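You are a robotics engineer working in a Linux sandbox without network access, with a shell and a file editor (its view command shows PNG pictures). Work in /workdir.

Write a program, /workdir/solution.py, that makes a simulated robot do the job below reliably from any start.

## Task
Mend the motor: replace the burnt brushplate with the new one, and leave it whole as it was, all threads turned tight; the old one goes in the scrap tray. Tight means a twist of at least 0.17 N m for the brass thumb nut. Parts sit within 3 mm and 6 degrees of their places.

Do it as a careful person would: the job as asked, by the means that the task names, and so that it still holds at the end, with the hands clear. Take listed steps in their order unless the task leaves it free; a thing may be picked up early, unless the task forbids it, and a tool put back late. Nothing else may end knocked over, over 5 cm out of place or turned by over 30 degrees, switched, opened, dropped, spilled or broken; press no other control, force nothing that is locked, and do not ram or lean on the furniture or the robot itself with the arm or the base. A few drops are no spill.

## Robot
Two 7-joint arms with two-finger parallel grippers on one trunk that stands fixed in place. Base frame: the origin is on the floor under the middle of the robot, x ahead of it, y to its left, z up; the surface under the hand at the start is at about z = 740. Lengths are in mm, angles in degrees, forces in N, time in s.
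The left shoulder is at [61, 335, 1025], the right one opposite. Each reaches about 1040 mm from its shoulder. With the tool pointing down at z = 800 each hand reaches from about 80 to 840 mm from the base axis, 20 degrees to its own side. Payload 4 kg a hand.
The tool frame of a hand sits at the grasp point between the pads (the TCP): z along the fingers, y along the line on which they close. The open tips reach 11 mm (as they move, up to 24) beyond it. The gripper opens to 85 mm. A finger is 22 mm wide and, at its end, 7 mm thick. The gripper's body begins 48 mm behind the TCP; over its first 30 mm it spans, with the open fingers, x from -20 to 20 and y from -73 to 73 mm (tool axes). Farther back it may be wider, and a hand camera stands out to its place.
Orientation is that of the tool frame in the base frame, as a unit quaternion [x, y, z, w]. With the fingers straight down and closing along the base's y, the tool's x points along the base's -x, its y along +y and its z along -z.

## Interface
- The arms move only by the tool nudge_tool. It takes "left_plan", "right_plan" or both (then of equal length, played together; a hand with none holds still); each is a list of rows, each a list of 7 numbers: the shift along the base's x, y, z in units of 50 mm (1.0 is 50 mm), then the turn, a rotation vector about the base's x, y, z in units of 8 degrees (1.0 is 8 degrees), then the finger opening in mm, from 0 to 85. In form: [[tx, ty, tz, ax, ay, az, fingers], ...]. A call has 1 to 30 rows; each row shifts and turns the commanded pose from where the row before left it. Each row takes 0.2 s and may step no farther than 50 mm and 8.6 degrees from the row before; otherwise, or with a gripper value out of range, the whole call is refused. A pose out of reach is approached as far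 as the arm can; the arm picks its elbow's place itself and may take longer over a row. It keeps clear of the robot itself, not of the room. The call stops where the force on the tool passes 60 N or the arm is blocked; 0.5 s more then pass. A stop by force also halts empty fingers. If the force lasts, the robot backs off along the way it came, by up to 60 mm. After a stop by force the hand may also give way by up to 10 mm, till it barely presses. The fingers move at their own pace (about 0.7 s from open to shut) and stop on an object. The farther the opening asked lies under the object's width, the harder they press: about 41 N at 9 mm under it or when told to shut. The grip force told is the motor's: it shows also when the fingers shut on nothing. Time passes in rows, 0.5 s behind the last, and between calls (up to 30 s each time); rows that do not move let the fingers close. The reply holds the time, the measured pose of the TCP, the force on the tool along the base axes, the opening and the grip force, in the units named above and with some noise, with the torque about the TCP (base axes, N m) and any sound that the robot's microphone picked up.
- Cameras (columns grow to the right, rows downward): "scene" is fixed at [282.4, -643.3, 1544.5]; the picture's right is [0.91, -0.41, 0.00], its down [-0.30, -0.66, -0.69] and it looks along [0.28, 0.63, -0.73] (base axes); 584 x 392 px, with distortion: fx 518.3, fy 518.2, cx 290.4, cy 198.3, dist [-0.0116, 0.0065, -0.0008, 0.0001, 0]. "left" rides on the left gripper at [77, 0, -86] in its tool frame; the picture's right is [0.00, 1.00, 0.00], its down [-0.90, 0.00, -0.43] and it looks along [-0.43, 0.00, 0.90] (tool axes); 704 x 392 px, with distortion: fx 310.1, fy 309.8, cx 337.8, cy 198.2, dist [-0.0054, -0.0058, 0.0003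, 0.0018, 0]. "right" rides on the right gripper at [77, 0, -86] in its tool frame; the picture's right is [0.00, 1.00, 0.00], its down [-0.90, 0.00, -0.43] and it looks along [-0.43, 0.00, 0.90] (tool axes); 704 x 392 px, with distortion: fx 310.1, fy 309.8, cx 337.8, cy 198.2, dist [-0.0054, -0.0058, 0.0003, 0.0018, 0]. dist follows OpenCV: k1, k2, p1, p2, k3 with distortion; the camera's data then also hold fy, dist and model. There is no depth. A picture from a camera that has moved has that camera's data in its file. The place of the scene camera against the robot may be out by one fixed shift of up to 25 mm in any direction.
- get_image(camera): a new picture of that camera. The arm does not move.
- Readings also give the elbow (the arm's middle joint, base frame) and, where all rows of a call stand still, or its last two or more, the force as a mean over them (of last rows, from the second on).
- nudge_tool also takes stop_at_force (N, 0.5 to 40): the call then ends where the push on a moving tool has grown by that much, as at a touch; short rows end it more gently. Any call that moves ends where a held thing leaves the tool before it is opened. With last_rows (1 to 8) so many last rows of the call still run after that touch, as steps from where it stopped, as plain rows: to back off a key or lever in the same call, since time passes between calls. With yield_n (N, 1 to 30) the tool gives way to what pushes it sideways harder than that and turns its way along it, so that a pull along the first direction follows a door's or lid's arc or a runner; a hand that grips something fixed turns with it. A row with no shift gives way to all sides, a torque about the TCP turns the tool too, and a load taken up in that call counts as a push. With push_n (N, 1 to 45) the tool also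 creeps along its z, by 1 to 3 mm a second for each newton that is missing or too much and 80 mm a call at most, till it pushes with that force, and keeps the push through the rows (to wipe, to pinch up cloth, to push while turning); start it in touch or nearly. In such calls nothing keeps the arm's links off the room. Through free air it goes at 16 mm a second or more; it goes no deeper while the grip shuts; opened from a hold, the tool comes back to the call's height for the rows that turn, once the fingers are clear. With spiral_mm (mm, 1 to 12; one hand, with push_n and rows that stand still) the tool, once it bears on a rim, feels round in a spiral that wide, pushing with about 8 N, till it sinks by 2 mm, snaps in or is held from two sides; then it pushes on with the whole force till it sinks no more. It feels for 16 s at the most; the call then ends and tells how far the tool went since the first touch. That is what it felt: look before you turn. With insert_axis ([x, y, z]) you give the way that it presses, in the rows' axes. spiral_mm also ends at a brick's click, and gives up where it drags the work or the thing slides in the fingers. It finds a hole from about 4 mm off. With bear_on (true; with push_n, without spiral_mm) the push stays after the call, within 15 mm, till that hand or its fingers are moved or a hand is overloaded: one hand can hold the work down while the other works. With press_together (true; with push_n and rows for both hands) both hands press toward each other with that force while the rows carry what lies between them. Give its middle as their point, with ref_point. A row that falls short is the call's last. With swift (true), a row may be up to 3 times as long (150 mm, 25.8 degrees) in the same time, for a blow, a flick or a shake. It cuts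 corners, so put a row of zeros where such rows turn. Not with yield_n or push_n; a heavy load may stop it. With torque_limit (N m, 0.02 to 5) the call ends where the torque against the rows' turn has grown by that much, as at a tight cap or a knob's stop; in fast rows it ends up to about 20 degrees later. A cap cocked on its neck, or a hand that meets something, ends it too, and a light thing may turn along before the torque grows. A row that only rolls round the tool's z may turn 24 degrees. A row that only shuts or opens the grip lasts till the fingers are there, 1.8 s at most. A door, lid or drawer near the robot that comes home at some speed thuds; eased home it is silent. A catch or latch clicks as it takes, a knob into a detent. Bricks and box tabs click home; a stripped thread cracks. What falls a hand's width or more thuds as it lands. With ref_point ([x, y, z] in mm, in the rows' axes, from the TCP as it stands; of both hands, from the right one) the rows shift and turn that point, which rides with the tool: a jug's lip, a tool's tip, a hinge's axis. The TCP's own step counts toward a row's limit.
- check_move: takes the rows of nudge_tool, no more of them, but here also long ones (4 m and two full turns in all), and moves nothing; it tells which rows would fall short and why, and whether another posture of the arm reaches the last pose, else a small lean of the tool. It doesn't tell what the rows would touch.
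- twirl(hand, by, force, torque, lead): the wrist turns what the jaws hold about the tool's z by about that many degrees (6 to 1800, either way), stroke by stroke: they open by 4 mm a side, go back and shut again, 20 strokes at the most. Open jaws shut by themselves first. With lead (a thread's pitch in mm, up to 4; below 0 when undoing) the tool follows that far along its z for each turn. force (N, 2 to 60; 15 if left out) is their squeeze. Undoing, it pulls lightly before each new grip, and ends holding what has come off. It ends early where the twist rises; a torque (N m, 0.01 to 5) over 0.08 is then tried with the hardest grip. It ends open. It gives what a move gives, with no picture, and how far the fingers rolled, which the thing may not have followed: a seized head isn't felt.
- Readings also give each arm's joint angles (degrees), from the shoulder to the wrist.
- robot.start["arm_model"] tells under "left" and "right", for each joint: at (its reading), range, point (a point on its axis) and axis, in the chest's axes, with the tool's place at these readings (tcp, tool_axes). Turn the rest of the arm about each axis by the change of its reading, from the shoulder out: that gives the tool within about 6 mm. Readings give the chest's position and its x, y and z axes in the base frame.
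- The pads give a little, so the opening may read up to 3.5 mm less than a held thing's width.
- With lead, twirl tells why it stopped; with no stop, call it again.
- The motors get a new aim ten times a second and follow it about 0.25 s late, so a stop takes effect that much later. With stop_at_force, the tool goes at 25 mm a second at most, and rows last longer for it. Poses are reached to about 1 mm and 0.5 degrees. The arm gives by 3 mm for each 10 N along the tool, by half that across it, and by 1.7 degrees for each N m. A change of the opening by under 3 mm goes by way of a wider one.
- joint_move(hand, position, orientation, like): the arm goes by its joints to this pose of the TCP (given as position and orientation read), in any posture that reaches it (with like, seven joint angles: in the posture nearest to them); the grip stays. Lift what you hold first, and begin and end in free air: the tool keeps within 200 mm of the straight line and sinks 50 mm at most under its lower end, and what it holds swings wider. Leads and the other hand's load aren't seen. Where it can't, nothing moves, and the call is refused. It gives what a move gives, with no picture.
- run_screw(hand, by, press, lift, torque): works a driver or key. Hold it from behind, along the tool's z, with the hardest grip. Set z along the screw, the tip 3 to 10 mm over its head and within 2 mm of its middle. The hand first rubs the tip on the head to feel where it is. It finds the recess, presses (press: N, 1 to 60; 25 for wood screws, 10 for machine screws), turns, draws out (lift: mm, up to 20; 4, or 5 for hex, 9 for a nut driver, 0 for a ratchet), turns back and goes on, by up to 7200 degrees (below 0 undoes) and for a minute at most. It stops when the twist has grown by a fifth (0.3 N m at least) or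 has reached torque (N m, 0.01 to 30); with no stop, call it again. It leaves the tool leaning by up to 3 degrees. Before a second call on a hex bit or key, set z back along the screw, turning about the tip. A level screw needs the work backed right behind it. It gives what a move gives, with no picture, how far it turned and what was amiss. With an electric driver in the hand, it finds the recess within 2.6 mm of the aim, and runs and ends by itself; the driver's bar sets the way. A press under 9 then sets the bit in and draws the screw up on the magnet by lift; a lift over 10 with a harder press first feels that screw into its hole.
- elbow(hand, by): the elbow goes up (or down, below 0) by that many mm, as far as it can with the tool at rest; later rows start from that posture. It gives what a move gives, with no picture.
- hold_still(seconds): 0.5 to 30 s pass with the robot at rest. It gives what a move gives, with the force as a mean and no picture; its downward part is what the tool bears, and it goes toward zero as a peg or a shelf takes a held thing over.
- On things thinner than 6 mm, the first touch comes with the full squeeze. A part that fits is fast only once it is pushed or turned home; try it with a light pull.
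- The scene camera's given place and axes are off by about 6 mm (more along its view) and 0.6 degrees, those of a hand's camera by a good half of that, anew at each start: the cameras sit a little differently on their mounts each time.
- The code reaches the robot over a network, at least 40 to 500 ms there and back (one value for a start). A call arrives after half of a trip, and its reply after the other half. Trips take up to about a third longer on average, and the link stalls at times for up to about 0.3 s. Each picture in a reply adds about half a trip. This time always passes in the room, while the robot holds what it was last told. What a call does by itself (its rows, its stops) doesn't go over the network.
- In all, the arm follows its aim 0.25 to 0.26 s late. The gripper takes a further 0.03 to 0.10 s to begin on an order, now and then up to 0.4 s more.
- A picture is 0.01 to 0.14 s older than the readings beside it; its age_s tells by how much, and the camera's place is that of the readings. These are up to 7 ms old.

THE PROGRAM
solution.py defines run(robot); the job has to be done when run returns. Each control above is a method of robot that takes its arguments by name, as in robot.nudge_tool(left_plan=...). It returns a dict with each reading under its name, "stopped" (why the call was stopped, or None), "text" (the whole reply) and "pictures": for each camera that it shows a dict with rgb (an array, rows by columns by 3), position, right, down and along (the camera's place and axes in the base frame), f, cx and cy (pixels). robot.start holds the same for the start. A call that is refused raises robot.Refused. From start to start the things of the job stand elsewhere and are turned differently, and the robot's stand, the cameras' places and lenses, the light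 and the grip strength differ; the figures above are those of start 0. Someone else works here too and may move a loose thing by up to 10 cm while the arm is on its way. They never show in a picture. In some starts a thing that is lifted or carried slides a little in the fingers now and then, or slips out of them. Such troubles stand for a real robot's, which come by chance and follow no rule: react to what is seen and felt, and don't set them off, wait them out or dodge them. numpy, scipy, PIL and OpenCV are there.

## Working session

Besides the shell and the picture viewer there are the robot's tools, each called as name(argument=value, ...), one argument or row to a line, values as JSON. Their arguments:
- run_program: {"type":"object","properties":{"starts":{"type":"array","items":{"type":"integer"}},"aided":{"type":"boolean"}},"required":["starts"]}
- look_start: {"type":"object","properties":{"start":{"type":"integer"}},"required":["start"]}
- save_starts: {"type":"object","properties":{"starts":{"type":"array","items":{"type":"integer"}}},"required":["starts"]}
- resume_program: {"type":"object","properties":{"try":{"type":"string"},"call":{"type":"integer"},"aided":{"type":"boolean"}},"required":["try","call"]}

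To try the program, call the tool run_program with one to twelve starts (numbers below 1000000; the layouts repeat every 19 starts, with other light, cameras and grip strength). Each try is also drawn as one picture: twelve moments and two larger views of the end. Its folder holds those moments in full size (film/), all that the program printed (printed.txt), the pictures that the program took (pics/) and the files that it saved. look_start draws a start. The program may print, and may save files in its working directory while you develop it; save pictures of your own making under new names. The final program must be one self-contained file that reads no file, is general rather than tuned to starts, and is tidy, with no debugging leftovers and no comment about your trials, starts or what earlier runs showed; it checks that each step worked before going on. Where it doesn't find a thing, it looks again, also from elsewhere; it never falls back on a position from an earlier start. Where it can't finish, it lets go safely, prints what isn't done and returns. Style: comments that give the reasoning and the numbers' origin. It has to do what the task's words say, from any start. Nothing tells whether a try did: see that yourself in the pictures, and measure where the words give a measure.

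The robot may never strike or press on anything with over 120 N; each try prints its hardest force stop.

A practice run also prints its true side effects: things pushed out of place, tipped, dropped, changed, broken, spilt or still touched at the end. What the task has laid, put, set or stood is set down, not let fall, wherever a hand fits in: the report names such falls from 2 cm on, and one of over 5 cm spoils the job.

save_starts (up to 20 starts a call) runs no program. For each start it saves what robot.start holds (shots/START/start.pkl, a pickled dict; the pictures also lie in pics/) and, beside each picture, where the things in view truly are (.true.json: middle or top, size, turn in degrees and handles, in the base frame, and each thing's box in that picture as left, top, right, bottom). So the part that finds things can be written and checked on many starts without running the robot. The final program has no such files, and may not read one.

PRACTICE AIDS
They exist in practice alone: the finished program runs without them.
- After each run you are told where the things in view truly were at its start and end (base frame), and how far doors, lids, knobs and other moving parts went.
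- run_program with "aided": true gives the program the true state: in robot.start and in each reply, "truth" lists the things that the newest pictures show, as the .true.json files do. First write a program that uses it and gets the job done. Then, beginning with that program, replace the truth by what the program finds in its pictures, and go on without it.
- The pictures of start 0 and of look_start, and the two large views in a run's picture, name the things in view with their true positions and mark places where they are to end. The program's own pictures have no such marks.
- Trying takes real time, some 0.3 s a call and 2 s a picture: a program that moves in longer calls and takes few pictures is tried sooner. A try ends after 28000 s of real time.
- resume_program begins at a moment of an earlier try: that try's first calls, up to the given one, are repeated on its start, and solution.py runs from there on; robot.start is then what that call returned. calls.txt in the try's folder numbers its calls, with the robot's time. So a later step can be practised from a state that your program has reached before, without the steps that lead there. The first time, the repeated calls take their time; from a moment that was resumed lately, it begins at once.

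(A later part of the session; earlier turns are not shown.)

```bash
cd /workdir && sed -n 1,470p src/job.py
```

```text
# ---------------------------------------------------------------------------- job

TRAVEL = 170.0      # TCP over the table: any held part then passes 6 mm or more over the motor
TRAY_FLOOR, TRAY_TOP, TRAY_HALF = 4.0, 25.0, 70.0
LEAFLET = 120.0     # the leaflet stands at least this far behind the motor's middle, and leans back
# The bare motor as upright blocks (x, y, half length, half width, corner radius, top): its
# body, the studs with the shaft, the base and the bracket behind.
MOTOR_BLOCKS = ((0, 0, 0, 0, 50, 88), (0, 0, 0, 38, 4, 108), (12, 0, 63, 70, 0, 7), (57, 0, 8, 62, 0, 68))
FOUND = 0.5         # the merit of a fallen part's fit: the motor's own rims reach 0.4, a part 0.6 or more
FALLEN = 35.0       # a nut tilted by more has tipped over: it does so from 19 degrees on


class Job:
    def __init__(self, robot):
        self.robot = robot
        self.arms = [Arm(robot, 'left'), Arm(robot, 'right')]
        self.table = 740.0      # as the task gives it; a touch on the motor refines it
        self.views = [arm.view(robot.start['pictures'][arm.name]) for arm in self.arms]
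        self.scene = View(robot.start['pictures']['scene'])
        self.active = self.worker = self.motor = self.tray = None
        self.parts, self.bad_spots, self.bad_grips = [], [], []

    # ---- getting about

    def use(self, arm):
        """Only one arm is over the work at a time; the other waits high at its own side."""
        self.stand_back(self.other(arm))
        self.active = arm
        return arm

    def other(self, arm):
        return self.arms[arm is self.arms[0]]

    def aside(self, arm):
        return np.array([300.0, 500.0 * arm.side, self.table + 330])

    def stand_back(self, arm):
        if np.linalg.norm(arm.aim - self.aside(arm)) > 10:
            self.travel(arm, self.aside(arm), arm.easy_yaw(self.aside(arm)), 85.0)

    def rise(self, arm):
        """Up to travel height, ending upright and in the usual posture."""
        if not arm.stuck and (arm.aim[2] < self.table + TRAVEL - 2 or np.abs(arm.angles[1:]).max() > 5):
            arm.go(arm.within_reach(at_height(arm.aim, max(arm.aim[2], self.table + TRAVEL))), arm.yaw, step=30)
        if arm.is_contorted():
            # A move by the joints swings wide, so it has to begin above the leaflet's top.
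            for number in range(4):
                arm.adopt_reading()
                # If it does not get straight up, it has more freedom out at its own side.
                outwards = number and arm.aim[2] > self.table + TRAVEL - 10
                goal = self.aside(arm) if outwards else at_height(arm.aim, self.aside(arm)[2])
                easier = arm.yaw + 0.3 * arm.side * arm.read('joint angles')[6]
                arm.play(arm.line(arm.within_reach(goal), easier, step=30))
                if arm.position[2] > self.aside(arm)[2] - 30:
                    return arm.unwind()
            raise Trouble(f'the {arm.name} arm cannot rise')

    def travel(self, arm, point, yaw, opening=None):
        """To travel height over a point."""
        self.rise(arm)
        arm.go(arm.within_reach(at_height(point, max(point[2], self.table + TRAVEL))), yaw, opening=opening)

    def approach(self, arm, point, yaw, opening=None):
        """To a point below travel height: directly if that is a small move, else from above."""
        if flat_distance(arm.aim, point) > 25 or abs(yaw - arm.yaw) > 15:
            self.travel(arm, point, yaw, opening)
        if np.linalg.norm(arm.aim - point) > 2 or abs(yaw - arm.yaw) > 1 or opening != arm.opening:
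            arm.go(point, yaw, opening=opening, step=30)

    def look(self, arm):
        self.views = self.views[-9:] + [arm.look()]
        return self.views[-1]

    def reaches(self, arm, point, height=75.0):
        """With its camera, each hand stands out 110 mm, and the other one is waiting."""
        return (arm.spare_reach(at_height(point, self.table + height)) >= 0
                and flat_distance(point, self.aside(self.other(arm))) > 240)

    def arm_for(self, point):
        """The working arm if it can look at and handle a thing there, else the nearer one."""
        if self.reaches(self.worker, point):
            return self.worker
        return max(self.arms, key=lambda arm: arm.spare_reach(at_height(point, self.table + 75)))

    def over_motor(self, point):
        return flat_distance(point, self.motor.origin) < 52

    def cramp(self, part, tcp, angles, opening=None):
        """How badly the hand would crowd the things about this part; 0 with 10 mm to spare all round.
        Each time that such a grip has failed counts as 5 mm less."""
        half = (opening or part.opening) / 2
        # The hand as balls (x, y, z, radius): fingers, linkage, body and camera, then the wrist.
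        balls = np.array([(x, side * y, z, r) for side in (-1, 1) for x, y, z, r in (
            (0, half + 3, 11, 10), (0, half + 14, -22, 17), (0, 48, -63, 22), (0, 18, -63, 22), (77, 22, -100, 32))]
            + [(0, 0, -100, 38), (0, 0, -140, 44), (0, 0, -185, 48), (0, 0, -240, 55)])
        tool, into_motor = Pose(tcp, attitude(*angles)), self.motor.inverse()
        centres, radii = into_motor(tool(balls[:, :3])), balls[:, 3]
        # Both fingers have to be on the same side of the tray's wall.
        wall_side = np.sign(self.off_tray_middle(tool(up(15))) - TRAY_HALF)
        off_wall = np.maximum(wall_side * (self.off_tray_middle(self.motor(centres)) - TRAY_HALF), 0)
        blocks = list(MOTOR_BLOCKS)
        for other in self.parts:
            if other is not part and not other.lost:
                x, y, z = into_motor(other.pose(up(other.shape.height / 2)))
                blocks.append((x, y, 0, 0, other.shape.radius, z + other.shape.height / 2))
        # The leaflet is at least behind the part; only the fingers may come close to the table.
        leaflet = max(LEAFLET, into_motor(part.pose.origin)[0] + part.shape.radius)
        gaps = [0.9 * (leaflet + 0.45 * centres[:, 2] - centres[:, 0]),
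                np.where(balls[:, 2] > 0, np.inf, centres[:, 2]),
                np.hypot(off_wall, np.maximum(centres[:, 2] - TRAY_TOP, 0))]
        for x, y, half_x, half_y, radius, top in blocks:
            aside = np.linalg.norm(np.maximum(np.abs(centres[:, :2] - [x, y]) - [half_x, half_y], 0), axis=1) - radius
            gaps.append(np.hypot(np.maximum(aside, 0), np.maximum(centres[:, 2] - top, 0)))
        stops = sum(flat_distance(tcp, place) < 20 and abs(wrap(angles[0] - yaw, 180)) < 25
                    for place, yaw in self.bad_grips)
        return float(np.linalg.norm(np.maximum(10 - (np.array(gaps) - radii), 0))) + 5 * stops

    def choose_yaw(self, arm, part, tcp, yaws):
        """Of the headings that the wrist can take, the one with room, with the camera on the
        robot's side (no glare from there), and with little turning."""
        yaws = [y for y in (arm.unwound(yaw, tcp) for yaw in yaws) if y is not None]
        if not yaws:
            raise Trouble(f'the wrist cannot turn to the {part.name}')
        return min(yaws, key=lambda yaw: 0.05 * abs(wrap(yaw)) + 0.01 * abs(yaw - arm.yaw) + (
            0 if self.over_motor(tcp) else 2 * self.cramp(part, tcp, [yaw])))

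    def feel_height(self, arm, point):
        """The height of a surface that is expected at this point, by a touch with shut fingers."""
        tcp = point + up(tip_reach(0))
        arm.go(tcp + up(18), opening=0.0)
        arm.rest(3)
        if not arm.feel(tcp - up(12), 3.0, step=1.5):
            raise Trouble(f'nothing was felt at {np.round(point)}')
        height = arm.position[2] - tip_reach(0)
        arm.go(arm.aim + up(18))
        return height

    # ---- finding the motor

    def find_nut_pair(self, view, near, span):
        """Two brass rings on the motor's top, as far apart as its studs: right one first."""
        probe = Nut('nut', Pose(near))
        nuts = [view.fit(NUT, Pose(centre - up(NUT.height)), [3, 3, 5, 0, 0, 0])
                for centre, _ in find_circles([view], at_height(near, self.table + NUT_TOP), span, NUT.radius, 10)
                if probe.coloured(view, Pose(centre - up(NUT.height)))]
        return best_fit(((a, b), first + second) for a, first in nuts for b, second in nuts
                        if min(first, second) > 0.55 and b.origin[1] > a.origin[1]
                        and abs(flat_distance(a.origin, b.origin) - 2 * STUDS[1]) < 9)[0]

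    def find_motor(self):
        """Its blue base is looked for in the first pictures, the nearest patch first, since the
        leaflet behind shows blue too. A closer look for the two nuts decides."""
        middle = np.array([600, 0, self.table + 6])
        places = sorted((patch.mean(0) for view in self.views + [self.scene]
                         for patch in view.patches(middle, 400, 'blue', 700)), key=lambda place: place[0])
        places += [np.array([x, y, self.table]) for x in (560, 680) for y in (0, 170, -170)]
        tried = []
        for place in places:
            if any(flat_distance(place, other) < 60 for other in tried):
                continue
            tried.append(place)
            arm = self.use(max(self.arms, key=lambda a: a.spare_reach(at_height(place, self.table + TRAVEL))))
            # High enough to pass over the leaflet, which is 265 mm tall.
            lookout = arm.within_reach(at_height(place, self.table + 290) - [40, 0, 0])
            self.travel(arm, lookout, arm.easy_yaw(lookout), 85.0)
            pair = self.find_nut_pair(self.look(arm), place, 140)
            if pair:
                right, left = (nut.origin for nut in pair)
                self.motor = Pose(at_height((right + left) / 2, self.table), yaw=bearing(left - right) - 90)
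                self.list_parts()
                return
        raise Trouble('the motor was not found')

    def list_parts(self):
        """The motor's parts are in their seats; the pictures so far may show the new plate and the tray."""
        def in_motor(kind, name, y=0.0):
            home = self.motor * Pose([0, y, kind.seat])
            return kind(name, home, home)

        self.nuts = [in_motor(Nut, name, y) for name, y in zip(('right nut', 'left nut'), STUDS)]
        self.cover, self.disc = in_motor(Cover, 'cover'), in_motor(Disc, 'insulating disc')
        self.old, self.new = in_motor(BurntPlate, 'burnt brushplate'), in_motor(Plate, 'new brushplate')
        self.parts = [*self.nuts, self.cover, self.disc, self.old, self.new]
        found = best_fit(found for view in self.views
                         for found in self.new.search(view, self.motor.origin, 450, [(BODY, self.motor)]))[0]
        self.new.pose, self.new.lost = found or Pose(self.motor.origin - [120, 0, 0]), found is None
        for view in self.views:
            self.note_tray(view, self.motor.origin, 450)

    def choose_worker(self):
        """One arm does all the work on the motor. It has to reach both studs, and is best the one
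        that also reaches the tray and the new plate, so that these need no handing over."""
        def merit(arm):
            spare = min(arm.spare_reach(self.motor([0, y, TRAVEL])) for y in STUDS)
            things = sum(self.reaches(arm, pose.origin, 100) for pose in (self.tray, self.new.pose) if pose)
            return min(spare, 10), things, spare

        return max(self.arms, key=merit)

    def measure_motor(self):
        """Looks at the two nuts from all sides, which calibrates the camera and places the studs,
        and touches the cover's boss for the height."""
        arm = self.worker = self.use(self.choose_worker())
        self.rise(arm)
        views, sightings, middles = [], [], []
        for height, turn in [(215, 0)] + [(165, turn) for turn in (0, 90, 180, 270, 225, 135, 45)]:
            point = arm.within_reach(self.motor(up(height)))
            arm.go(point, arm.unwound(arm.side * turn, point) if turn else arm.easy_yaw(point), opening=85.0)
            view = self.look(arm)
            pair = self.find_nut_pair(view, self.motor.origin, 60)
            if pair:
                views.append(view)
                sightings.append(view.project(np.array([nut(up(NUT.height)) for nut in pair])))
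                middles.append((pair[0].origin + pair[1].origin) / 2)
            if len(views) == 5:
                break
        else:
            raise Trouble('the nuts were not seen from all sides')
        middle = np.mean(middles, axis=0)
        self.table = self.feel_height(arm, at_height(middle, self.table + BOSS_TOP)) - BOSS_TOP
        marks = np.array([[0, y, NUT_TOP] for y in STUDS])
        self.motor = arm.calibrate(views, sightings, marks, Pose(at_height(middle, self.table), yaw=self.motor.yaw))
        self.list_parts()

    # ---- finding loose things

    def note_tray(self, view, near, span):
        """Takes the tray's place from a red square of its size that shows whole."""
        for patch in view.patches(at_height(near, self.table + 16), span, 'red', 5000):
            centre, sides, turn = cv2.minAreaRect(patch[:, :2].astype(np.float32))
            if min(sides) > 2 * TRAY_HALF - 3 and max(sides) < 2 * TRAY_HALF + 22:
                self.tray = Pose([*centre, self.table + TRAY_FLOOR], yaw=turn)
                return True
        return False

    def off_tray_middle(self, points):
        return np.abs(self.tray.inverse()(points)[..., :2]).max(-1)

    def in_tray(self, point):
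        return self.off_tray_middle(point) < TRAY_HALF

    def glimpse(self, view, part, near, span):
        """The part's pose, if the picture shows it within `span` of `near`: in its seat, on the
        table, in the tray or caught on top of the motor."""
        seated = flat_distance(near, part.home.origin) < span and part.seated(view)
        if seated:
            return seated

        def plausible(pose):
            """The other nut may be on this line of sight, and the leaflet shows pictures of more."""
            ray = pose(Nut.head) - view.eye
            behind = pose.origin[0] > self.motor.origin[0] + LEAFLET and self.off_tray_middle(pose.origin) > 100
            return not isinstance(part, Nut) or not behind and all(
                np.linalg.norm(np.cross(ray, nut.pose(Nut.head) - view.eye)) > 16 * np.linalg.norm(ray)
                for nut in self.nuts if nut is not part and not nut.lost)

        def search(*where):
            return [found for found in part.search(view, *where) if plausible(found[0])]

        finds = search(at_height(near, self.table), span, [(BODY, self.motor)])
        if flat_distance(near, self.tray.origin) < span + TRAY_HALF:
            finds = [found for found in finds if not self.in_tray(found[0].origin)]
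            finds += search(self.tray.origin, TRAY_HALF)
        if not finds and flat_distance(near, self.motor.origin) < span + 45:
            finds = [found for z in np.arange(0, part.entry + 5, 4.5)
                     for found in search(self.motor(up(part.seat + z)), 50)]
        return best_fit(finds)[0]

    def confirm(self, arm, part, span):
        """Takes the part's pose from a picture that should show it. Glare or the fingers may
        spoil one, so the hand turns for up to two more."""
        turn = 70 * np.sign(np.mean(arm.yaw_range(arm.aim)) - arm.yaw)
        for number in range(3):
            if number:
                self.travel(arm, arm.aim, arm.yaw + turn, 85.0)
            found = self.glimpse(self.look(arm), part, part.pose.origin, span)
            if found:
                part.pose = found
                return
        part.lost = True
        raise Trouble(f'the {part.name} is not seen where it should be')

    def lookouts(self, near):
        """Pictures, and what they look at: the last known place, then all over the bench."""
        grid = [self.motor.origin + [x, y, 0] for x in (-190, 0) for y in (-290, -130, 130, 290)]
        for place in [near] + sorted(grid, key=lambda place: flat_distance(place, near)):
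            arm = self.use(self.arm_for(place))
            point = arm.within_reach(at_height(place, self.table + 235) - [25, 0, 0])
            self.travel(arm, point, arm.easy_yaw(point), 85.0)
            yield self.look(arm), place

    def hunt(self, part):
        tumbled = part.fell and isinstance(part, Flat)
        for view, place in self.lookouts(part.pose.origin):
            self.note_tray(view, place, 260)
            found = self.find_tumbled(view, part, place) if tumbled else self.glimpse(view, part, place, 260)
            if found:
                part.pose = found
                if tumbled and not self.lies_handy(part):
                    self.rescue(part)
                part.lost = False
                return
        part.fell = True
        raise Trouble(f'the {part.name} was not found')

    def find_missing(self):
        if self.tray is None and not any(self.note_tray(*sight, 260) for sight in self.lookouts(self.motor.origin)):
            raise Trouble('the scrap tray was not found')
        for part in self.parts:
            if part.lost:
                self.hunt(part)

    def turn_round(self, arm, point):
        """Stops with the open hand at three yaws, which brings its camera round the point."""
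        point = arm.within_reach(point)
        self.travel(arm, point, arm.easy_yaw(point), 85.0)
        for turn in (0, 110, 220):
            yield arm.go(point, arm.easy_yaw(point) + arm.side * turn)

    def calibrate_on(self, arm, part):
        """The helping arm's camera is calibrated when it is first needed, on a part on the table."""
        radius, z = part.rim
        marks = np.array([[0, -radius, z], [0, radius, z]])
        views, sightings = [], []
        for _ in self.turn_round(arm, part.pose.origin + up(TRAVEL - 15)):
            self.confirm(arm, part, 25)
            view = self.views[-1]
            seen = view.fit(part.shape, part.pose, [2, 2, 6, 0, 0, part.yaw_slack / 2])[0]
            views.append(view)
            sightings.append(view.project(seen(marks)))
        part.pose = arm.calibrate(views, sightings, marks, part.pose)

    def free_spots(self, part, arms):
        """Bare places on the table in front of the motor that these arms reach, the best first."""
        radius = part.shape.radius
        things = [(other.pose.origin, other.shape.radius) for other in self.parts if other is not part]
        things += [(self.motor.origin, 75), (self.tray.origin, 1.35 * TRAY_HALF)]
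        things += [(spot, 20) for spot in self.bad_spots]
        rated = []
        for x in range(-250, -59, 10):
            for y in range(-300, 301, 10):
                spot = self.motor.origin + [x, y, 0]
                room = min(flat_distance(spot, place) - size - radius for place, size in things)
                if room > 25 and all(self.reaches(arm, spot, TRAVEL) for arm in arms):
                    # Room for the open fingers matters most, then a short way.
                    rated.append((np.hypot(x, y) - 4 * min(room, 55), x, y))
        spots = [self.motor.origin + [x, y, 0] for _, x, y in sorted(rated)]
        arm = self.active
        for aside in (None, 200, -200):
            if aside:       # past the held part
                point = arm.within_reach(self.motor.origin + [-150, aside, 260])
                self.travel(arm, point, arm.easy_yaw(point))
                self.look(arm)
            yield from (spot for spot in spots if self.is_bare(spot, radius + 12))
        raise Trouble(f'there is no free place for the {part.name}')

    def is_bare(self, spot, radius):
        """By the newest picture that shows the place: plain grey, without edges."""
        for view in reversed(self.views):
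            points, colour, shown = view.plan(spot, radius, 3.0)
            inside = np.linalg.norm(points - spot, axis=-1) <= radius
            raised = self.motor(up(50))     # the body, lifted to the nuts' top, stands for the whole motor
            if shown[inside].all() and not BODY.hides(points[inside] - raised, view.eye - raised, 5.0).any():
                slope = np.hypot(*np.gradient(colour.mean(-1)))[inside]
                return has_tint(colour[inside], 'grey').mean() > 0.98 and slope.max() < 0.05
        return False

    # ---- handling

    def sight(self, arm, part, onward=None):
        """Brings the hand over the part, turned for the grip, and measures it from there.
        Returns the yaw for the grip, one from which the wrist can also turn to `onward`."""
        grips = [g for g in part.grips if onward is None or arm.unwound(onward.yaw + g, onward.origin) is not None]
        for _ in range(4):
            before = part.pose
            yaw = self.choose_yaw(arm, part, before(up(part.hold)), [before.yaw + g for g in grips])
            point = before.origin + up(part.shape.height + 50)
            if self.cramp(part, point, [yaw], 85.0):
                point[2] = max(point[2], self.table + NUT_TOP + 20)
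            self.approach(arm, arm.within_reach(point), yaw, 85.0)
            self.confirm(arm, part, 2 * part.shape.radius)
            turn = wrap(part.pose.yaw - before.yaw)
            if flat_distance(part.pose.origin, before.origin) < 8 and abs(turn) < 10:
                if abs(arm.yaw - yaw) > 15:
                    self.approach(arm, arm.within_reach(point), yaw, 85.0)
                return yaw + turn
        raise Trouble(f'the {part.name} does not lie still')

    def grip_point(self, part):
        tcp = part.pose(up(part.hold))
        if isinstance(part, Nut) and self.over_motor(tcp):
            # The fingertips sweep across the cover's boss, and have to stay over it.
            tcp[2] = max(tcp[2], self.table + BOSS_TOP + 3 + tip_reach(part.width))
        if isinstance(part, Plate) and self.in_tray(tcp):
            # The open fingers stand 3 mm out beyond a plate, so they keep off the tray's wall.
            off = self.tray.inverse()(tcp) * [1, 1, 0]
            tcp -= self.tray.turn.apply(np.clip(off - np.clip(off, -15, 15), -3.5, 3.5))
        return tcp

    def note_grip(self, arm, part):
        if abs(arm.gap - part.width + 0.5) > 3.0:
            raise Trouble(f'the fingers shut to {arm.gap:.0f} mm on the {part.name}')
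        part.held = Pose(arm.position, arm.orientation).inverse() * part.pose
        part.held.origin[1] = 0.0       # the fingers centre it
        arm.load = part

    def close_on(self, arm, part, tcp, angles):
        """Goes down round the part, along the fingers, and shuts them on it."""
        along = attitude(*angles).apply(up(1))
        above = tcp - part.clearance * along
        self.bad_grips.append((tcp, angles[0]))     # till it has worked
        if part.fell or not self.over_motor(tcp) and self.cramp(part, tcp, angles):
            arm.go(at_height(above, max(arm.aim[2], above[2])), *angles, part.opening)
            if arm.feel(above, 6.0, step=5.0):
                raise Trouble(f'there is no room for the hand at the {part.name}')
        arm.go(above, *angles, part.opening, step=20)
        arm.rest(2)
        if arm.feel(tcp, 6.0, step=4.0):
            if (tcp - arm.position) @ along > 4:
                raise Trouble(f'the fingers met something on the way to the {part.name}')
            arm.go(arm.aim - 2 * along)
        arm.rest(1, opening=0.0)
        arm.rest(2)
        self.note_grip(arm, part)
        self.bad_grips.pop()

    def grip(self, arm, part, yaw):
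        """From above, with the fingers along the part's axis."""
        turn = leaning(part.pose.tilt, bearing(part.pose.axis)) * attitude(yaw)
        self.close_on(arm, part, self.grip_point(part), angles_near(turn, yaw))

    def holds(self, arm, part):
        return arm.gap > max(part.width - 4, 1.5) and arm.read('grip_force') > 10

    def check_hold(self, arm, part):
        if not self.holds(arm, part):
            raise Trouble(f'the {part.name} has slipped out of the fingers')

    def lift(self, arm, part):
        """Straight up, slowly till the part is off the studs or the table."""
        free = self.table + (part.seat + part.entry + 4 if self.over_motor(arm.aim) else 14)
        way = free - arm.carried(part).origin[2]
        if way > 0 and arm.feel(arm.aim + up(way), 20.0, step=4.0):
            raise Trouble(f'the {part.name} does not come up')
        self.check_hold(arm, part)
        self.rise(arm)
        self.check_hold(arm, part)

    def take(self, arm, part, onward=None):
        if not arm.calibrated:
            self.calibrate_on(self.use(arm), part)
        for _ in range(6):
            yaw = self.sight(self.use(arm), part, onward)
            if not self.is_awkward(part, yaw):
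                self.grip(arm, part, yaw)
                return self.lift(arm, part)
            if self.take_aslant(arm, part):
                self.stand_up(arm, part)
            else:
                self.draw_out(arm, part)
        raise Trouble(f'the {part.name} does not stay upright')

    def fetch(self, arm, part, onward=None):
        """Gets a part into this hand, by way of the other one if it lies out of reach."""
        place = part.pose.origin
        first = self.worker if self.over_motor(place) else arm if self.reaches(arm, place) else self.other(arm)
        if first is not arm:
            self.take(first, part)
            self.park(first, part, self.arms)
        self.take(arm, part, onward)
```

```bash
cd /workdir && sed -n 470,990p src/job.py
```

```text
        self.take(arm, part, onward)

    def measure_hold(self, arm, part):
        """Sees how the part sits in the fingers now. Tells whether it could."""
        self.check_hold(arm, part)
        view = arm.look()
        guess = view.tool * part.held
        level, support = view.fit(part.shape, guess, [2, 2, 0, 0, 0, part.yaw_slack / 2])
        pose, free_support = best_fit(
            view.fit(part.shape, guess.nudged([*view.tool.turn.apply([x, 0, z]), 0, 0, 0]),
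                     [3, 3, 3, 3, 3, part.yaw_slack / 2], reaches=(7, 5, 3, 2, 2))
            for x, z in ((0, 0), (-4, 0), (4, 0), (0, 5)))
        # Height and tilt are seen less well than the fingers keep them: only a clear change counts.
        change = np.degrees((pose.turn * level.turn.inv()).magnitude())
        if abs(pose.origin[2] - level.origin[2]) < 1.2 and change < 2.5 or free_support < support + 0.03:
            pose, free_support = level, support
        if free_support < 0.8 * part.least_support:
            return False
        part.held = view.tool.inverse() * pose
        return True

    def tool_for(self, part, place, yaw):
        """TCP and angles that give the held part this pose; `yaw` is near the hand's yaw there."""
        tool = place * part.held.inverse()
        return tool.origin, angles_near(tool.turn, yaw)

    def turned_with(self, part, origin, yaw):
        """The level pose that the held part has at a place when the hand has this yaw."""
        return Pose(origin, yaw=(Pose(origin, attitude(yaw)) * part.held).yaw)

    def release(self, arm, part, pose):
        """Opens, and draws the fingers back till they are clear of the part."""
        arm.rest(1, opening=part.opening)
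        arm.rest(1)
        part.pose, part.fell = pose, False
        part.held = arm.load = None
        arm.go(arm.aim - arm.orientation.apply(up(part.clearance)), step=8)

    def set_down(self, arm, part, spot):
        """Stands the held part on a level place and lets go once that bears it. If it touches
        too early, it may have slid in the fingers, so it is measured once more."""
        yaw = self.choose_yaw(arm, part, spot + up(part.hold), arm.yaw + np.arange(0, 360, 15))
        self.travel(arm, spot, yaw)
        for _ in range(2):
            seen = arm.calibrated and self.measure_hold(arm, part)
            place = self.turned_with(part, spot, yaw)
            tcp, angles = self.tool_for(part, place, yaw)
            arm.go(tcp + up(46), *angles, step=30)      # over the tallest loose thing
            touched = arm.feel(tcp + up(4), 4.0, step=5.0) or arm.feel(tcp - up(8), 2.5, step=1.0)
            self.check_hold(arm, part)
            if touched and (arm.position[2] < tcp[2] + 3.5 or not seen):
                return self.release(arm, part, place)
            arm.go(tcp + up(46), step=15)
        self.bad_spots.append(spot)
        raise Trouble(f'the {part.name} found no footing at the expected height')

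    def park(self, arm, part, arms=None):
        """Sets the held part aside, where these arms reach it, and sees that it lies there."""
        self.set_down(arm, part, next(self.free_spots(part, arms or [arm])))
        arm.go(arm.aim + up(25), opening=85.0)
        self.confirm(arm, part, 30)

    def thread(self, arm, part, home, yaw, sink=0.0):
        """Lowers the held part over the studs or the shaft, to `sink` mm over its seat. The holes
        leave about a millimetre of play, so misses are followed by tries a millimetre aside."""
        tries = [(0, 0)] * 2 + [(r, a) for r, count in ((1.1, 6), (2.1, 10)) for a in np.arange(count) * 360 / count]
        self.travel(arm, home.origin, yaw)
        for number, (aside, direction) in enumerate(tries):
            if number in (0, 1, 5, 9, 13) and not self.measure_hold(arm, part):
                raise Trouble(f'the {part.name} is not seen in the fingers')
            tcp, angles = self.tool_for(part, home.nudged([*aside * heading(direction), 0, 0, 0]), yaw)
            arm.go(tcp + up(part.entry + 6), *angles, step=10)
            arm.feel(tcp + up(max(part.entry - 5, sink - 1)), 4.0, step=1.5)
            self.check_hold(arm, part)
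            if arm.position[2] - tcp[2] < part.entry - 2.5:
                break
            arm.go(arm.aim + up(4), step=4)
        else:
            raise Trouble(f'the {part.name} does not go on')
        for force, short in ((7.0, 1.0), (9.0, 1.0), (12.0, 1.0), (15.0, 2.0)):
            arm.feel(at_height(arm.aim, tcp[2] + sink - 2.5), force, step=2.0)
            self.check_hold(arm, part)
            if arm.position[2] - tcp[2] < sink + short:
                return
            # It rubs: give way to the side push (the arm yields 0.15 mm a newton).
            arm.rest(3)
            arm.go(arm.aim + np.clip(0.2 * arm.read('wrist_force') * [1, 1, 0], -0.8, 0.8) + up(0.5))
        raise Trouble(f'the {part.name} stops short of its seat')

    # ---- a nut that has fallen over, or right beside the motor
    # The hand cannot lie flat on the table. So it takes the nut leaning up to 30 degrees to its
    # camera's side and sets it down leaning up to 55 degrees the other way; the camera and the
    # gripper's body then each stay some 25 mm over the table.

    def is_awkward(self, part, yaw):
        tcp = self.grip_point(part)
        return isinstance(part, Nut) and (
            part.pose.tilt > FALLEN or not self.over_motor(tcp) and self.cramp(part, tcp, [yaw]) > 8)

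    def round_head(self, nut, yaw, pitch):
        """The TCP with the fingertips up to 10 mm past the middle of a nut's head; the corner of a
        tip, 11 mm from its middle, has to stay 2 mm over the table. The whole nut lies midway
        between the pads. Where room is short, it may be 7 mm off their middle."""
        head, across = nut.pose(nut.head), heading(yaw + 90)
        room = head[2] - self.table - 2 - 11 * abs(np.sin(np.radians(pitch)))
        depth = min(10.0, room / np.cos(np.radians(pitch)))
        tcp = head - attitude(yaw, pitch).apply(up(tip_reach(nut.width) - depth))
        tcp += across * (across @ (nut.pose(up(NUT.height / 2)) - head))
        return min((tcp + off * heading(yaw) for off in (0, -7, 7)),
                   key=lambda point: max(self.cramp(nut, point, (yaw, pitch)), 3))

    def righting(self, axis):
        """For a nut with this axis in the tool frame: the pitch that brings it nearest to
        upright, and the tilt that is then left."""
        pitch = np.clip(wrap(45 - np.degrees(np.arctan2(axis[0], -axis[2]))) - 45, -55, 30)
        return pitch, np.degrees(np.arccos(min(1.0, attitude(0, pitch).apply(axis)[2])))

    def lean_over(self, arm, tcp, angles):
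        """Brings the hand over a place and leans it, if the arm can go down there so."""
        above = at_height(tcp, max(tcp[2] + 40, self.table + NUT_TOP))
        if not 0 < arm.spare_reach(above, angles) < arm.SPAN - arm.FOLDED:
            return False
        self.travel(self.use(arm), tcp, angles[0])
        if not arm.can_go([above, tcp], angles):
            return False
        arm.go(above, *angles)
        return True

    def take_aslant(self, arm, nut):
        """Takes the nut by its head, with the lean that has room and helps most to right it, and tells
        whether there is one. An upside-down nut's head lies too low for more than 20 degrees."""
        head, upside_down = nut.pose(nut.head), nut.pose.tilt > 180 - FALLEN
        lying = nut.pose.tilt > FALLEN and not upside_down
        yaws = [arm.unwound(bearing(nut.pose.axis) + turn, head) for turn in range(0, 360, 90 if lying else 20)]
        leans = [(yaw, pitch) for yaw in yaws if yaw is not None
                 for pitch in (range(-20, 21, 10) if upside_down else range(-30, 31, 15))]

        def cost(lean):
            left = self.righting(attitude(*lean).inv().apply(nut.pose.axis))[1]
            cramp = self.cramp(nut, self.round_head(nut, *lean), lean)
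            return cramp ** 2 + 0.6 * left + 0.006 * abs(lean[0] - arm.yaw)

        for lean in sorted(leans, key=cost)[:12]:
            tcp = self.round_head(nut, *lean)
            if self.cramp(nut, tcp, lean) < (16 if self.in_tray(head) else 35) and self.lean_over(arm, tcp, lean):
                self.close_on(arm, nut, tcp, (*lean, 0.0))
                self.lift(arm, nut)
                return True
        return False

    def draw_out(self, arm, nut):
        """A nut in a corner of the tray still stands 3 to 5 mm out over the wall. The fingertips
        nip it there, by its flat faces if it lies, and take it to the tray's middle."""
        tcp = at_height(nut.pose(nut.head), self.table + TRAY_TOP + 0.5 + tip_reach(0))
        if not self.in_tray(tcp):
            raise Trouble(f'the hand cannot get at the {nut.name}')
        yaw = self.choose_yaw(arm, nut, tcp, [bearing(nut.pose.axis) + turn for turn in (-90, 90)])
        self.approach(arm, tcp + up(20), yaw, nut.opening)
        arm.feel(tcp, 3.0, step=1.5)
        arm.rest(1, opening=0.0)
        if arm.gap > 3:     # else the tips have ridden up on it, and would drag the tray along
            arm.feel(arm.aim + up(3), 8.0)
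            arm.feel(at_height(self.tray.origin, arm.aim[2]), 4.0, step=4.0)
        arm.rest(1, opening=nut.opening)
        self.hunt(nut)

    def stand_up(self, arm, nut):
        """Sets the held nut down in the open: upright if the hand can lean far enough (it stands
        from 12 degrees off), else on its side, with room and wrist range to take it again."""
        pitch, left = self.righting(nut.held.axis)
        if 12 < left < 70:
            pitch = min((pitch - 70 + left, pitch + 70 - left), key=abs)
        for spot in self.free_spots(nut, [arm]):
            # The hand leans out to its arm's own side, where the wrist bends most freely.
            for yaw in bearing(spot - arm.shoulder) + arm.side * np.array([105, 135, 75, 165]):
                tcp = spot + nut.head - attitude(yaw, pitch).apply(nut.held(nut.head))
                leans = [(yaw, pitch)] + [(yaw, 30), (yaw + 180, 30)] * int(left > 12)
                lowest = at_height(tcp, self.table + tip_reach(nut.width))
                if any(arm.unwound(lean[0], tcp) is None or self.cramp(nut, lowest, lean) > 1 for lean in leans):
                    continue
                if self.lean_over(arm, tcp, (yaw, pitch)):
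                    arm.go(tcp + up(30), step=30)
                    if not arm.feel(tcp + up(6), 4.0, step=4.0):
                        arm.feel(tcp - up(16), 2.5, step=1.0)
                    self.check_hold(arm, nut)
                    self.release(arm, nut, arm.carried(nut))
                    return self.rise(arm)

    # ---- a flat part that has fallen

    def find_tumbled(self, view, part, place):
        """Its pose, if it lies where this picture suggests, or at the motor."""
        rough, merit = part.tumbled([view], [Pose(at_height(place, self.table + 30))], 260, [(BODY, self.motor)])
        places = [at_height(rough.origin, self.table + 30)] if merit > 0.2 else []
        if flat_distance(place, self.motor.origin) < 140:
            places.append(self.motor(up(98)))
        pose, merit = best_fit(self.survey(part, other) for other in places)
        return pose if merit > FOUND else None

    def survey(self, part, place):
        """(pose, merit). One picture leaves the height and the lean in doubt; three from all sides settle them."""
        arm = self.use(self.arm_for(place))
        if not arm.calibrated:
            standing = [other for other in self.parts if not other.lost and other.pose.tilt < 4
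                        and other.pose.origin[2] < self.table + 2]
            self.calibrate_on(arm, min(standing, key=lambda other: flat_distance(other.pose.origin, arm.shoulder)))
        point = [min(place[0], self.motor.origin[0] + LEAFLET), place[1], place[2] / 2 + self.table / 2 + 170]
        views = [self.look(arm) for _ in self.turn_round(arm, point)]
        if all(part.seated(view) for view in views):
            return part.seated(views[0]), np.inf
        planes = [Pose(place)] + [Pose(place, leaning(tilt, direction))
                                  for tilt in (12, 24, 36) for direction in range(0, 360, 720 // tilt)]
        pose, merit = part.tumbled(views, planes, 60, [(BODY, self.motor)])
        if merit < FOUND and self.over_motor(place):    # it may stand on its edge against the motor's side
            planes = [Pose(self.motor(80 * heading(direction) + up(45)), leaning(tilt, direction))
                      for tilt in (48, 60) for direction in range(75, 290, 15)]
            pose, merit = part.tumbled(views, planes, 30, [(BODY, self.motor)])
        return pose, merit

    def lies_handy(self, part):
        """In its seat, or level on the table or in the tray with room for each of its usual grips."""
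        roomy = all(self.cramp(part, self.grip_point(part), [part.pose.yaw + grip]) < 8 for grip in part.grips)
        return part.is_home() or part.pose.tilt < 4 and part.pose.origin[2] < self.table + TRAY_FLOOR + 3 and roomy

    def rated_grips(self, arm, side):
        """(cost, arm, side, TCP, angles) of the grips on a fallen part's upper side. Room counts
        most; then a high grip, with both fingers equally far from the table. For room or reach the
        hand may be pitched against the part, which brings a tip's corner 2 mm nearer to it."""
        for grip, pitch in itertools.product(side.any_grips, (0, -12, 12)):
            turn, reach = side.pose.turn * attitude(grip, pitch), tip_reach(side.width)
            tcp = self.grip_point(side) - (reach - abs(pitch) / 6) * side.pose.axis - turn.apply(up(reach))
            yaw = arm.unwound(angles_of(turn)[0], tcp)
            if yaw is not None and self.reaches(arm, tcp):
                angles = angles_near(turn, yaw)
                cost = self.cramp(side, tcp, angles) + 0.1 * (abs(angles[2]) + self.table - tcp[2]) + 0.4 * abs(pitch)
                yield cost + 3 * (arm is not self.active), arm, side, tcp, angles

    def rescue(self, part):
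        """Takes the part as it lies, and sets it down in the open, the right way up."""
        sides = [part] if part.pose.tilt < 90 else [
            Underside(part, turn) for turn in range(0, 360, 90 if isinstance(part, Plate) else 30)]
        grips = [grip for arm in self.arms for side in sides for grip in self.rated_grips(arm, side)]
        for cost, arm, side, tcp, angles in sorted(grips, key=lambda grip: grip[0]):
            if cost < 35 and self.lean_over(arm, tcp, angles):
                self.close_on(arm, side, tcp, angles)
                self.lift(arm, side)
                if side is not part:
                    arm = self.turn_over(arm, side, part)
                return self.park(arm, part, [arm, self.worker])
        raise Trouble(f'the hand cannot get at the {part.name}')

    def turn_over(self, giver, underside, part):
        """The hands lie level and face each other, and the empty one takes the part by its top.
        Its fingers stand 45 degrees from the giver's, as a plate's holders do. Returns that arm."""
        taker, middle = self.other(giver), np.array([420.0, 0.0, self.table + 260])
        for arm in (giver, taker):
            self.travel(arm, middle + [0, 150 * arm.side, 0], 180 * arm.side)
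            arm.go(arm.aim, arm.yaw, 45 * (arm is taker), 90 * arm.side)
        try:
            giver.go(middle)
            self.check_hold(giver, underside)
            part.pose = giver.carried(underside) * underside.frame.inverse()
            facing = Rotation.from_rotvec(np.cross(part.pose.axis, taker.orientation.apply(up(1))))
            self.close_on(taker, part, part.pose(up(part.hold)), angles_near(facing * taker.orientation, taker.yaw))
            self.active = taker
            self.release(giver, underside, underside.pose)
        finally:
            if taker.load is None:
                taker.rest(1, opening=part.opening)
            for arm in (taker, giver):
                arm.play(arm.line(middle + [0, 150 * arm.side, 0]))
        return self.use(taker)

    # ---- the nuts

    def stroke_ends(self, nut):
        """The yaws between which the wrist turns a nut, a little inside its range."""
        high = self.worker.yaw_range(nut.home.origin)[1]
        return high - 312, high

    def stroke(self, nut, to_yaw, pull=0.0, **options):
        """Turns a gripped nut about its stud, following the thread and pulling by `pull` mm more."""
        arm, first = self.worker, self.worker.yaw
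        axis = at_height(nut.home.origin, arm.aim[2])
        step = 24.0 if np.abs(arm.angles[1:]).max() < 0.5 else 8.4      # only a pure roll may be quick
        turns = np.linspace(0, to_yaw - first, int(np.ceil(abs(to_yaw - first) / step)) + 1)[1:]
        poses = [(Pose(axis, yaw=turn)(arm.aim - axis)
                  + up(max(PITCH * turn / 360, -nut.raised) + pull * min(1.0, abs(turn) / 48)),
                  arm.angles + [turn, 0, 0], 0.0) for turn in turns]
        stopped = arm.play(poses + poses[-1:] * 2, **options)
        nut.put_on_stud(nut.raised + PITCH * (arm.yaw - first) / 360)
        self.check_hold(arm, nut)
        return stopped

    def regrip(self, nut, yaw):
        """Opens, turns the empty hand back and grips the nut again."""
        arm = self.worker
        arm.rest(1, opening=nut.opening)
        nut.held = arm.load = None
        # Only a pure roll may be quick, so the hand is centred and set upright first.
        tcp, yaws = self.grip_point(nut), np.linspace(arm.yaw, yaw, int(abs(yaw - arm.yaw) // 24) + 2)[1:]
        poses = arm.line(tcp, arm.yaw) + [(tcp, np.array([turned, 0, 0]), nut.opening) for turned in yaws]
        stopped = arm.play(poses + [(*poses[-1][:2], 0.0)])
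        if stopped:
            raise Trouble(f'turning back round the {nut.name}: {stopped}')
        arm.aim = at_height(arm.aim, arm.position[2])       # long rolls let the height drift
        self.note_grip(arm, nut)

    def grip_on_stud(self, nut, yaw):
        arm = self.use(self.worker)
        nut.put_on_stud(nut.raised)
        self.approach(arm, arm.within_reach(nut.pose(up(nut.hold + 25))), yaw, nut.opening)
        self.grip(arm, nut, yaw)

    def undo(self, nut):
        """Unscrews a nut. It leaves the thread only if it is pulled meanwhile, so the hand leads
        the thread by 3 mm (some 5 N); it is off when that pull is gone and it comes up freely."""
        arm, (low, high) = self.worker, self.stroke_ends(nut)
        self.grip_on_stud(nut, low)
        for _ in range(11):
            stopped = self.stroke(nut, high, pull=3.0)
            if stopped:
                raise Trouble(f'undoing the {nut.name}: {stopped}')
            way = nut.home.origin[2] + nut.entry + 4 - arm.carried(nut).origin[2]
            if (arm.read('wrist_force')[2] > -2.0 or nut.raised > THREAD - 0.01) \
                    and not arm.feel(arm.aim + up(way), 4.0, step=1.5):
                nut.pose = arm.carried(nut)
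                return self.lift(arm, nut)
            self.regrip(nut, low)
        # The pads have slipped on it all along; the twirl grips harder.
        nut.put_on_stud(0.0)
        self.regrip(nut, (low + high) / 2)
        arm.twirl(-90, 1.0)
        self.release(arm, nut, nut.pose)
        raise Trouble(f'the {nut.name} does not come off')

    def run_down(self, nut):
        """Turns the gripped nut down till the twist rises, or for one stroke beyond the end of
        the thread, since weak pads slip before it does. Lets go of it then."""
        arm, (low, high) = self.worker, self.stroke_ends(nut)
        push = 0.8      # starts the thread
        while True:
            was_down = nut.raised < 0.01
            stopped = self.stroke(nut, low, pull=-push, torque_limit=0.22)
            # A stop in mid-thread may be a jolt: it counts only if a fresh stroke stops at once.
            if was_down or stopped and (nut.raised < 1.0 or high - arm.yaw < 30):
                return self.release(arm, nut, nut.pose)
            self.regrip(nut, high)
            push = 0.0

    def tighten(self, nut):
        """Twists with 0.3 N m, well over the 0.17 asked, or with 0.24 if the pads slip before
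        that. A jolt can pass for the torque, so it has to be reached twice running."""
        arm, yaw = self.worker, sum(self.stroke_ends(nut)) / 2 + 60
        self.grip_on_stud(nut, yaw)
        reached = []
        for torque in (0.3, 0.3, 0.3, 0.24, 0.24, 0.24, 0.24):
            reached.append(arm.twirl(120, torque))
            if reached[-2:] == [True, True]:
                return self.release(arm, nut, nut.home)
            self.regrip(nut, yaw)
        raise Trouble(f'the {nut.name} does not draw tight')

    # ---- the steps; each may be begun again after trouble

    def remove(self, part):
        """Takes a part off the motor and sets it on the table, out of the way."""
        if isinstance(part, Nut) and part.on_stud():
            self.undo(part)
        elif self.over_motor(part.pose.origin) or part.fell:
            self.fetch(self.worker, part)
        else:
            return
        self.park(self.worker, part)

    def note_way_round(self):
        """The new plate is to go in the same way round as the burnt one sits."""
        self.sight(self.use(self.worker), self.old)
        way = 180 * round((self.old.pose.yaw - self.motor.yaw) / 180)
        self.new.home = self.old.home = self.motor * Pose(up(Plate.seat), yaw=way)
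        if not self.old.is_home():
            raise Trouble('the burnt brushplate is not seen in its seat')

    def check_tray(self, arm):
        """Looks at the tray again, past the held plate, from one side of it or the other."""
        near = self.tray.origin
        yaw = arm.easy_yaw(near)
        for side, back in ((1, 0), (-1, 0), (1, 110), (-1, 110), (1, -110)):
            point = at_height(near, self.table + 200) + side * 190 * heading(yaw + 90) - back * heading(yaw)
            point = arm.within_reach(point)
            self.travel(arm, point, arm.easy_yaw(point))
            if self.note_tray(self.look(arm), near, 260):
                return
        raise Trouble('the scrap tray is not seen')

    def is_scrapped(self):
        # Lying flat, the plate has 24 mm of room to each side in the tray.
        return self.off_tray_middle(self.old.pose.origin) < 24 and self.old.pose.tilt < 4 and not self.old.fell

    def scrap(self):
        if self.is_scrapped():
            return
        arm = self.arm_for(self.tray.origin)
        self.fetch(arm, self.old)
        self.check_tray(arm)
        if not self.reaches(arm, self.tray.origin):
            raise Trouble(f'the tray is out of reach of the {arm.name} arm')
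        self.set_down(arm, self.old, self.tray.origin)
        self.rise(arm)
        self.confirm(arm, self.old, 40)
        self.note_tray(self.views[-1], self.tray.origin, 150)
        if not self.is_scrapped():
            raise Trouble('the burnt brushplate does not lie flat in the tray')

    def install(self, part):
        arm = self.worker
        if part.is_home() and not part.fell:
            return
        self.fetch(arm, part, part.home)
        yaw = arm.unwound(angles_of((part.home * part.held.inverse()).turn)[0], part.home.origin)
        if yaw is None:
            raise Trouble(f'the wrist cannot turn the {part.name} to its place')
        self.thread(arm, part, part.home, yaw)
        self.release(arm, part, part.home)
        arm.go(arm.within_reach(part.home(up(part.shape.height + 50))), opening=85.0)
        self.confirm(arm, part, 30)
        if not part.is_home():
            raise Trouble(f'the {part.name} is not seen in its seat')

    def screw_on(self, nut):
        arm, high = self.worker, self.stroke_ends(nut)[1]
        if nut.on_stud():
            self.grip_on_stud(nut, high)
        else:
            self.fetch(arm, nut)
            self.thread(arm, nut, self.turned_with(nut, nut.home.origin, high), high, sink=THREAD)
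            nut.put_on_stud(THREAD)
        self.run_down(nut)
        # A nut that is stuck above its seat is not forced, but taken off and started anew.
        proud = self.feel_height(arm, nut.home(up(NUT.height))) - self.table - NUT_TOP
        if proud > 2.0:
            nut.put_on_stud(proud)
            self.remove(nut)
            raise Trouble(f'the {nut.name} stopped {proud:.1f} mm above its seat')
        nut.put_on_stud(0.0)
        self.tighten(nut)

    def steps(self):
        yield 'find the motor', self.find_motor
        yield 'measure the motor', self.measure_motor
        yield 'find the new brushplate and the scrap tray', self.find_missing
        for part in (*self.nuts, self.cover, self.disc):
            yield f'take off the {part.name}', lambda: self.remove(part)
        yield 'see how the burnt brushplate sits', self.note_way_round
        yield 'put the burnt brushplate in the scrap tray', self.scrap
        for part in (self.new, self.disc, self.cover):
            yield f'fit the {part.name}', lambda: self.install(part)
        for nut in self.nuts:
            yield f'screw on the {nut.name}', lambda: self.screw_on(nut)

    # ---- trouble

    def free_hand(self):
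        """What is still held is set aside, or left on its stud. The hand then goes up open."""
        arm = self.use(self.active)
        part = arm.load
        arm.rest(3)
        if part and not self.holds(arm, part):
            carried = arm.carried(part)
            part.pose, part.lost, part.fell = Pose(carried.origin, yaw=carried.yaw), True, True
            part.held = arm.load = None
        elif isinstance(part, Nut) and part.on_stud():
            self.release(arm, part, part.pose)
        elif isinstance(part, Underside):
            spot = next(self.free_spots(part, [arm]))
            self.travel(arm, spot, arm.easy_yaw(spot))
            self.let_go()
        elif part:
            self.lift(arm, part)
            (self.stand_up if part.held.tilt < 168 and isinstance(part, Nut) else self.park)(arm, part)
        if arm.opening < 30:
            arm.rest(1, opening=float(np.clip(arm.gap + 12, 30, 85)))
        self.rise(arm)

    def let_go(self):
        """The last resort: a held part is lowered till something bears it."""
        arm = self.active
        if arm.load:
            arm.feel(at_height(arm.aim, self.table + 15), 4.0, step=3.0)
            self.release(arm, arm.load, arm.load.pose)

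    def attempt(self, name, *actions):
        """Tells whether all went well. A fault in one picture or move must not end the job."""
        try:
            for action in actions:
                action()
        except Exception as trouble:
            print(f'{name}: {trouble}')
            return False
        return True

    def run(self):
        for name, step in self.steps():
            recovery = [self.free_hand, self.find_missing] if self.worker and self.worker.calibrated else []
            if not (self.attempt(name, step) or any(self.attempt(name, *recovery, step) for _ in range(10))):
                print(f'Not done: {name}, and all that follows it.')
                if recovery and not self.attempt('set the part aside', self.free_hand):
                    self.attempt('let go', self.let_go)
                break
        for arm in self.arms:
            self.attempt('stand back', lambda: self.stand_back(arm))


def run(robot):
    Job(robot).run()
```

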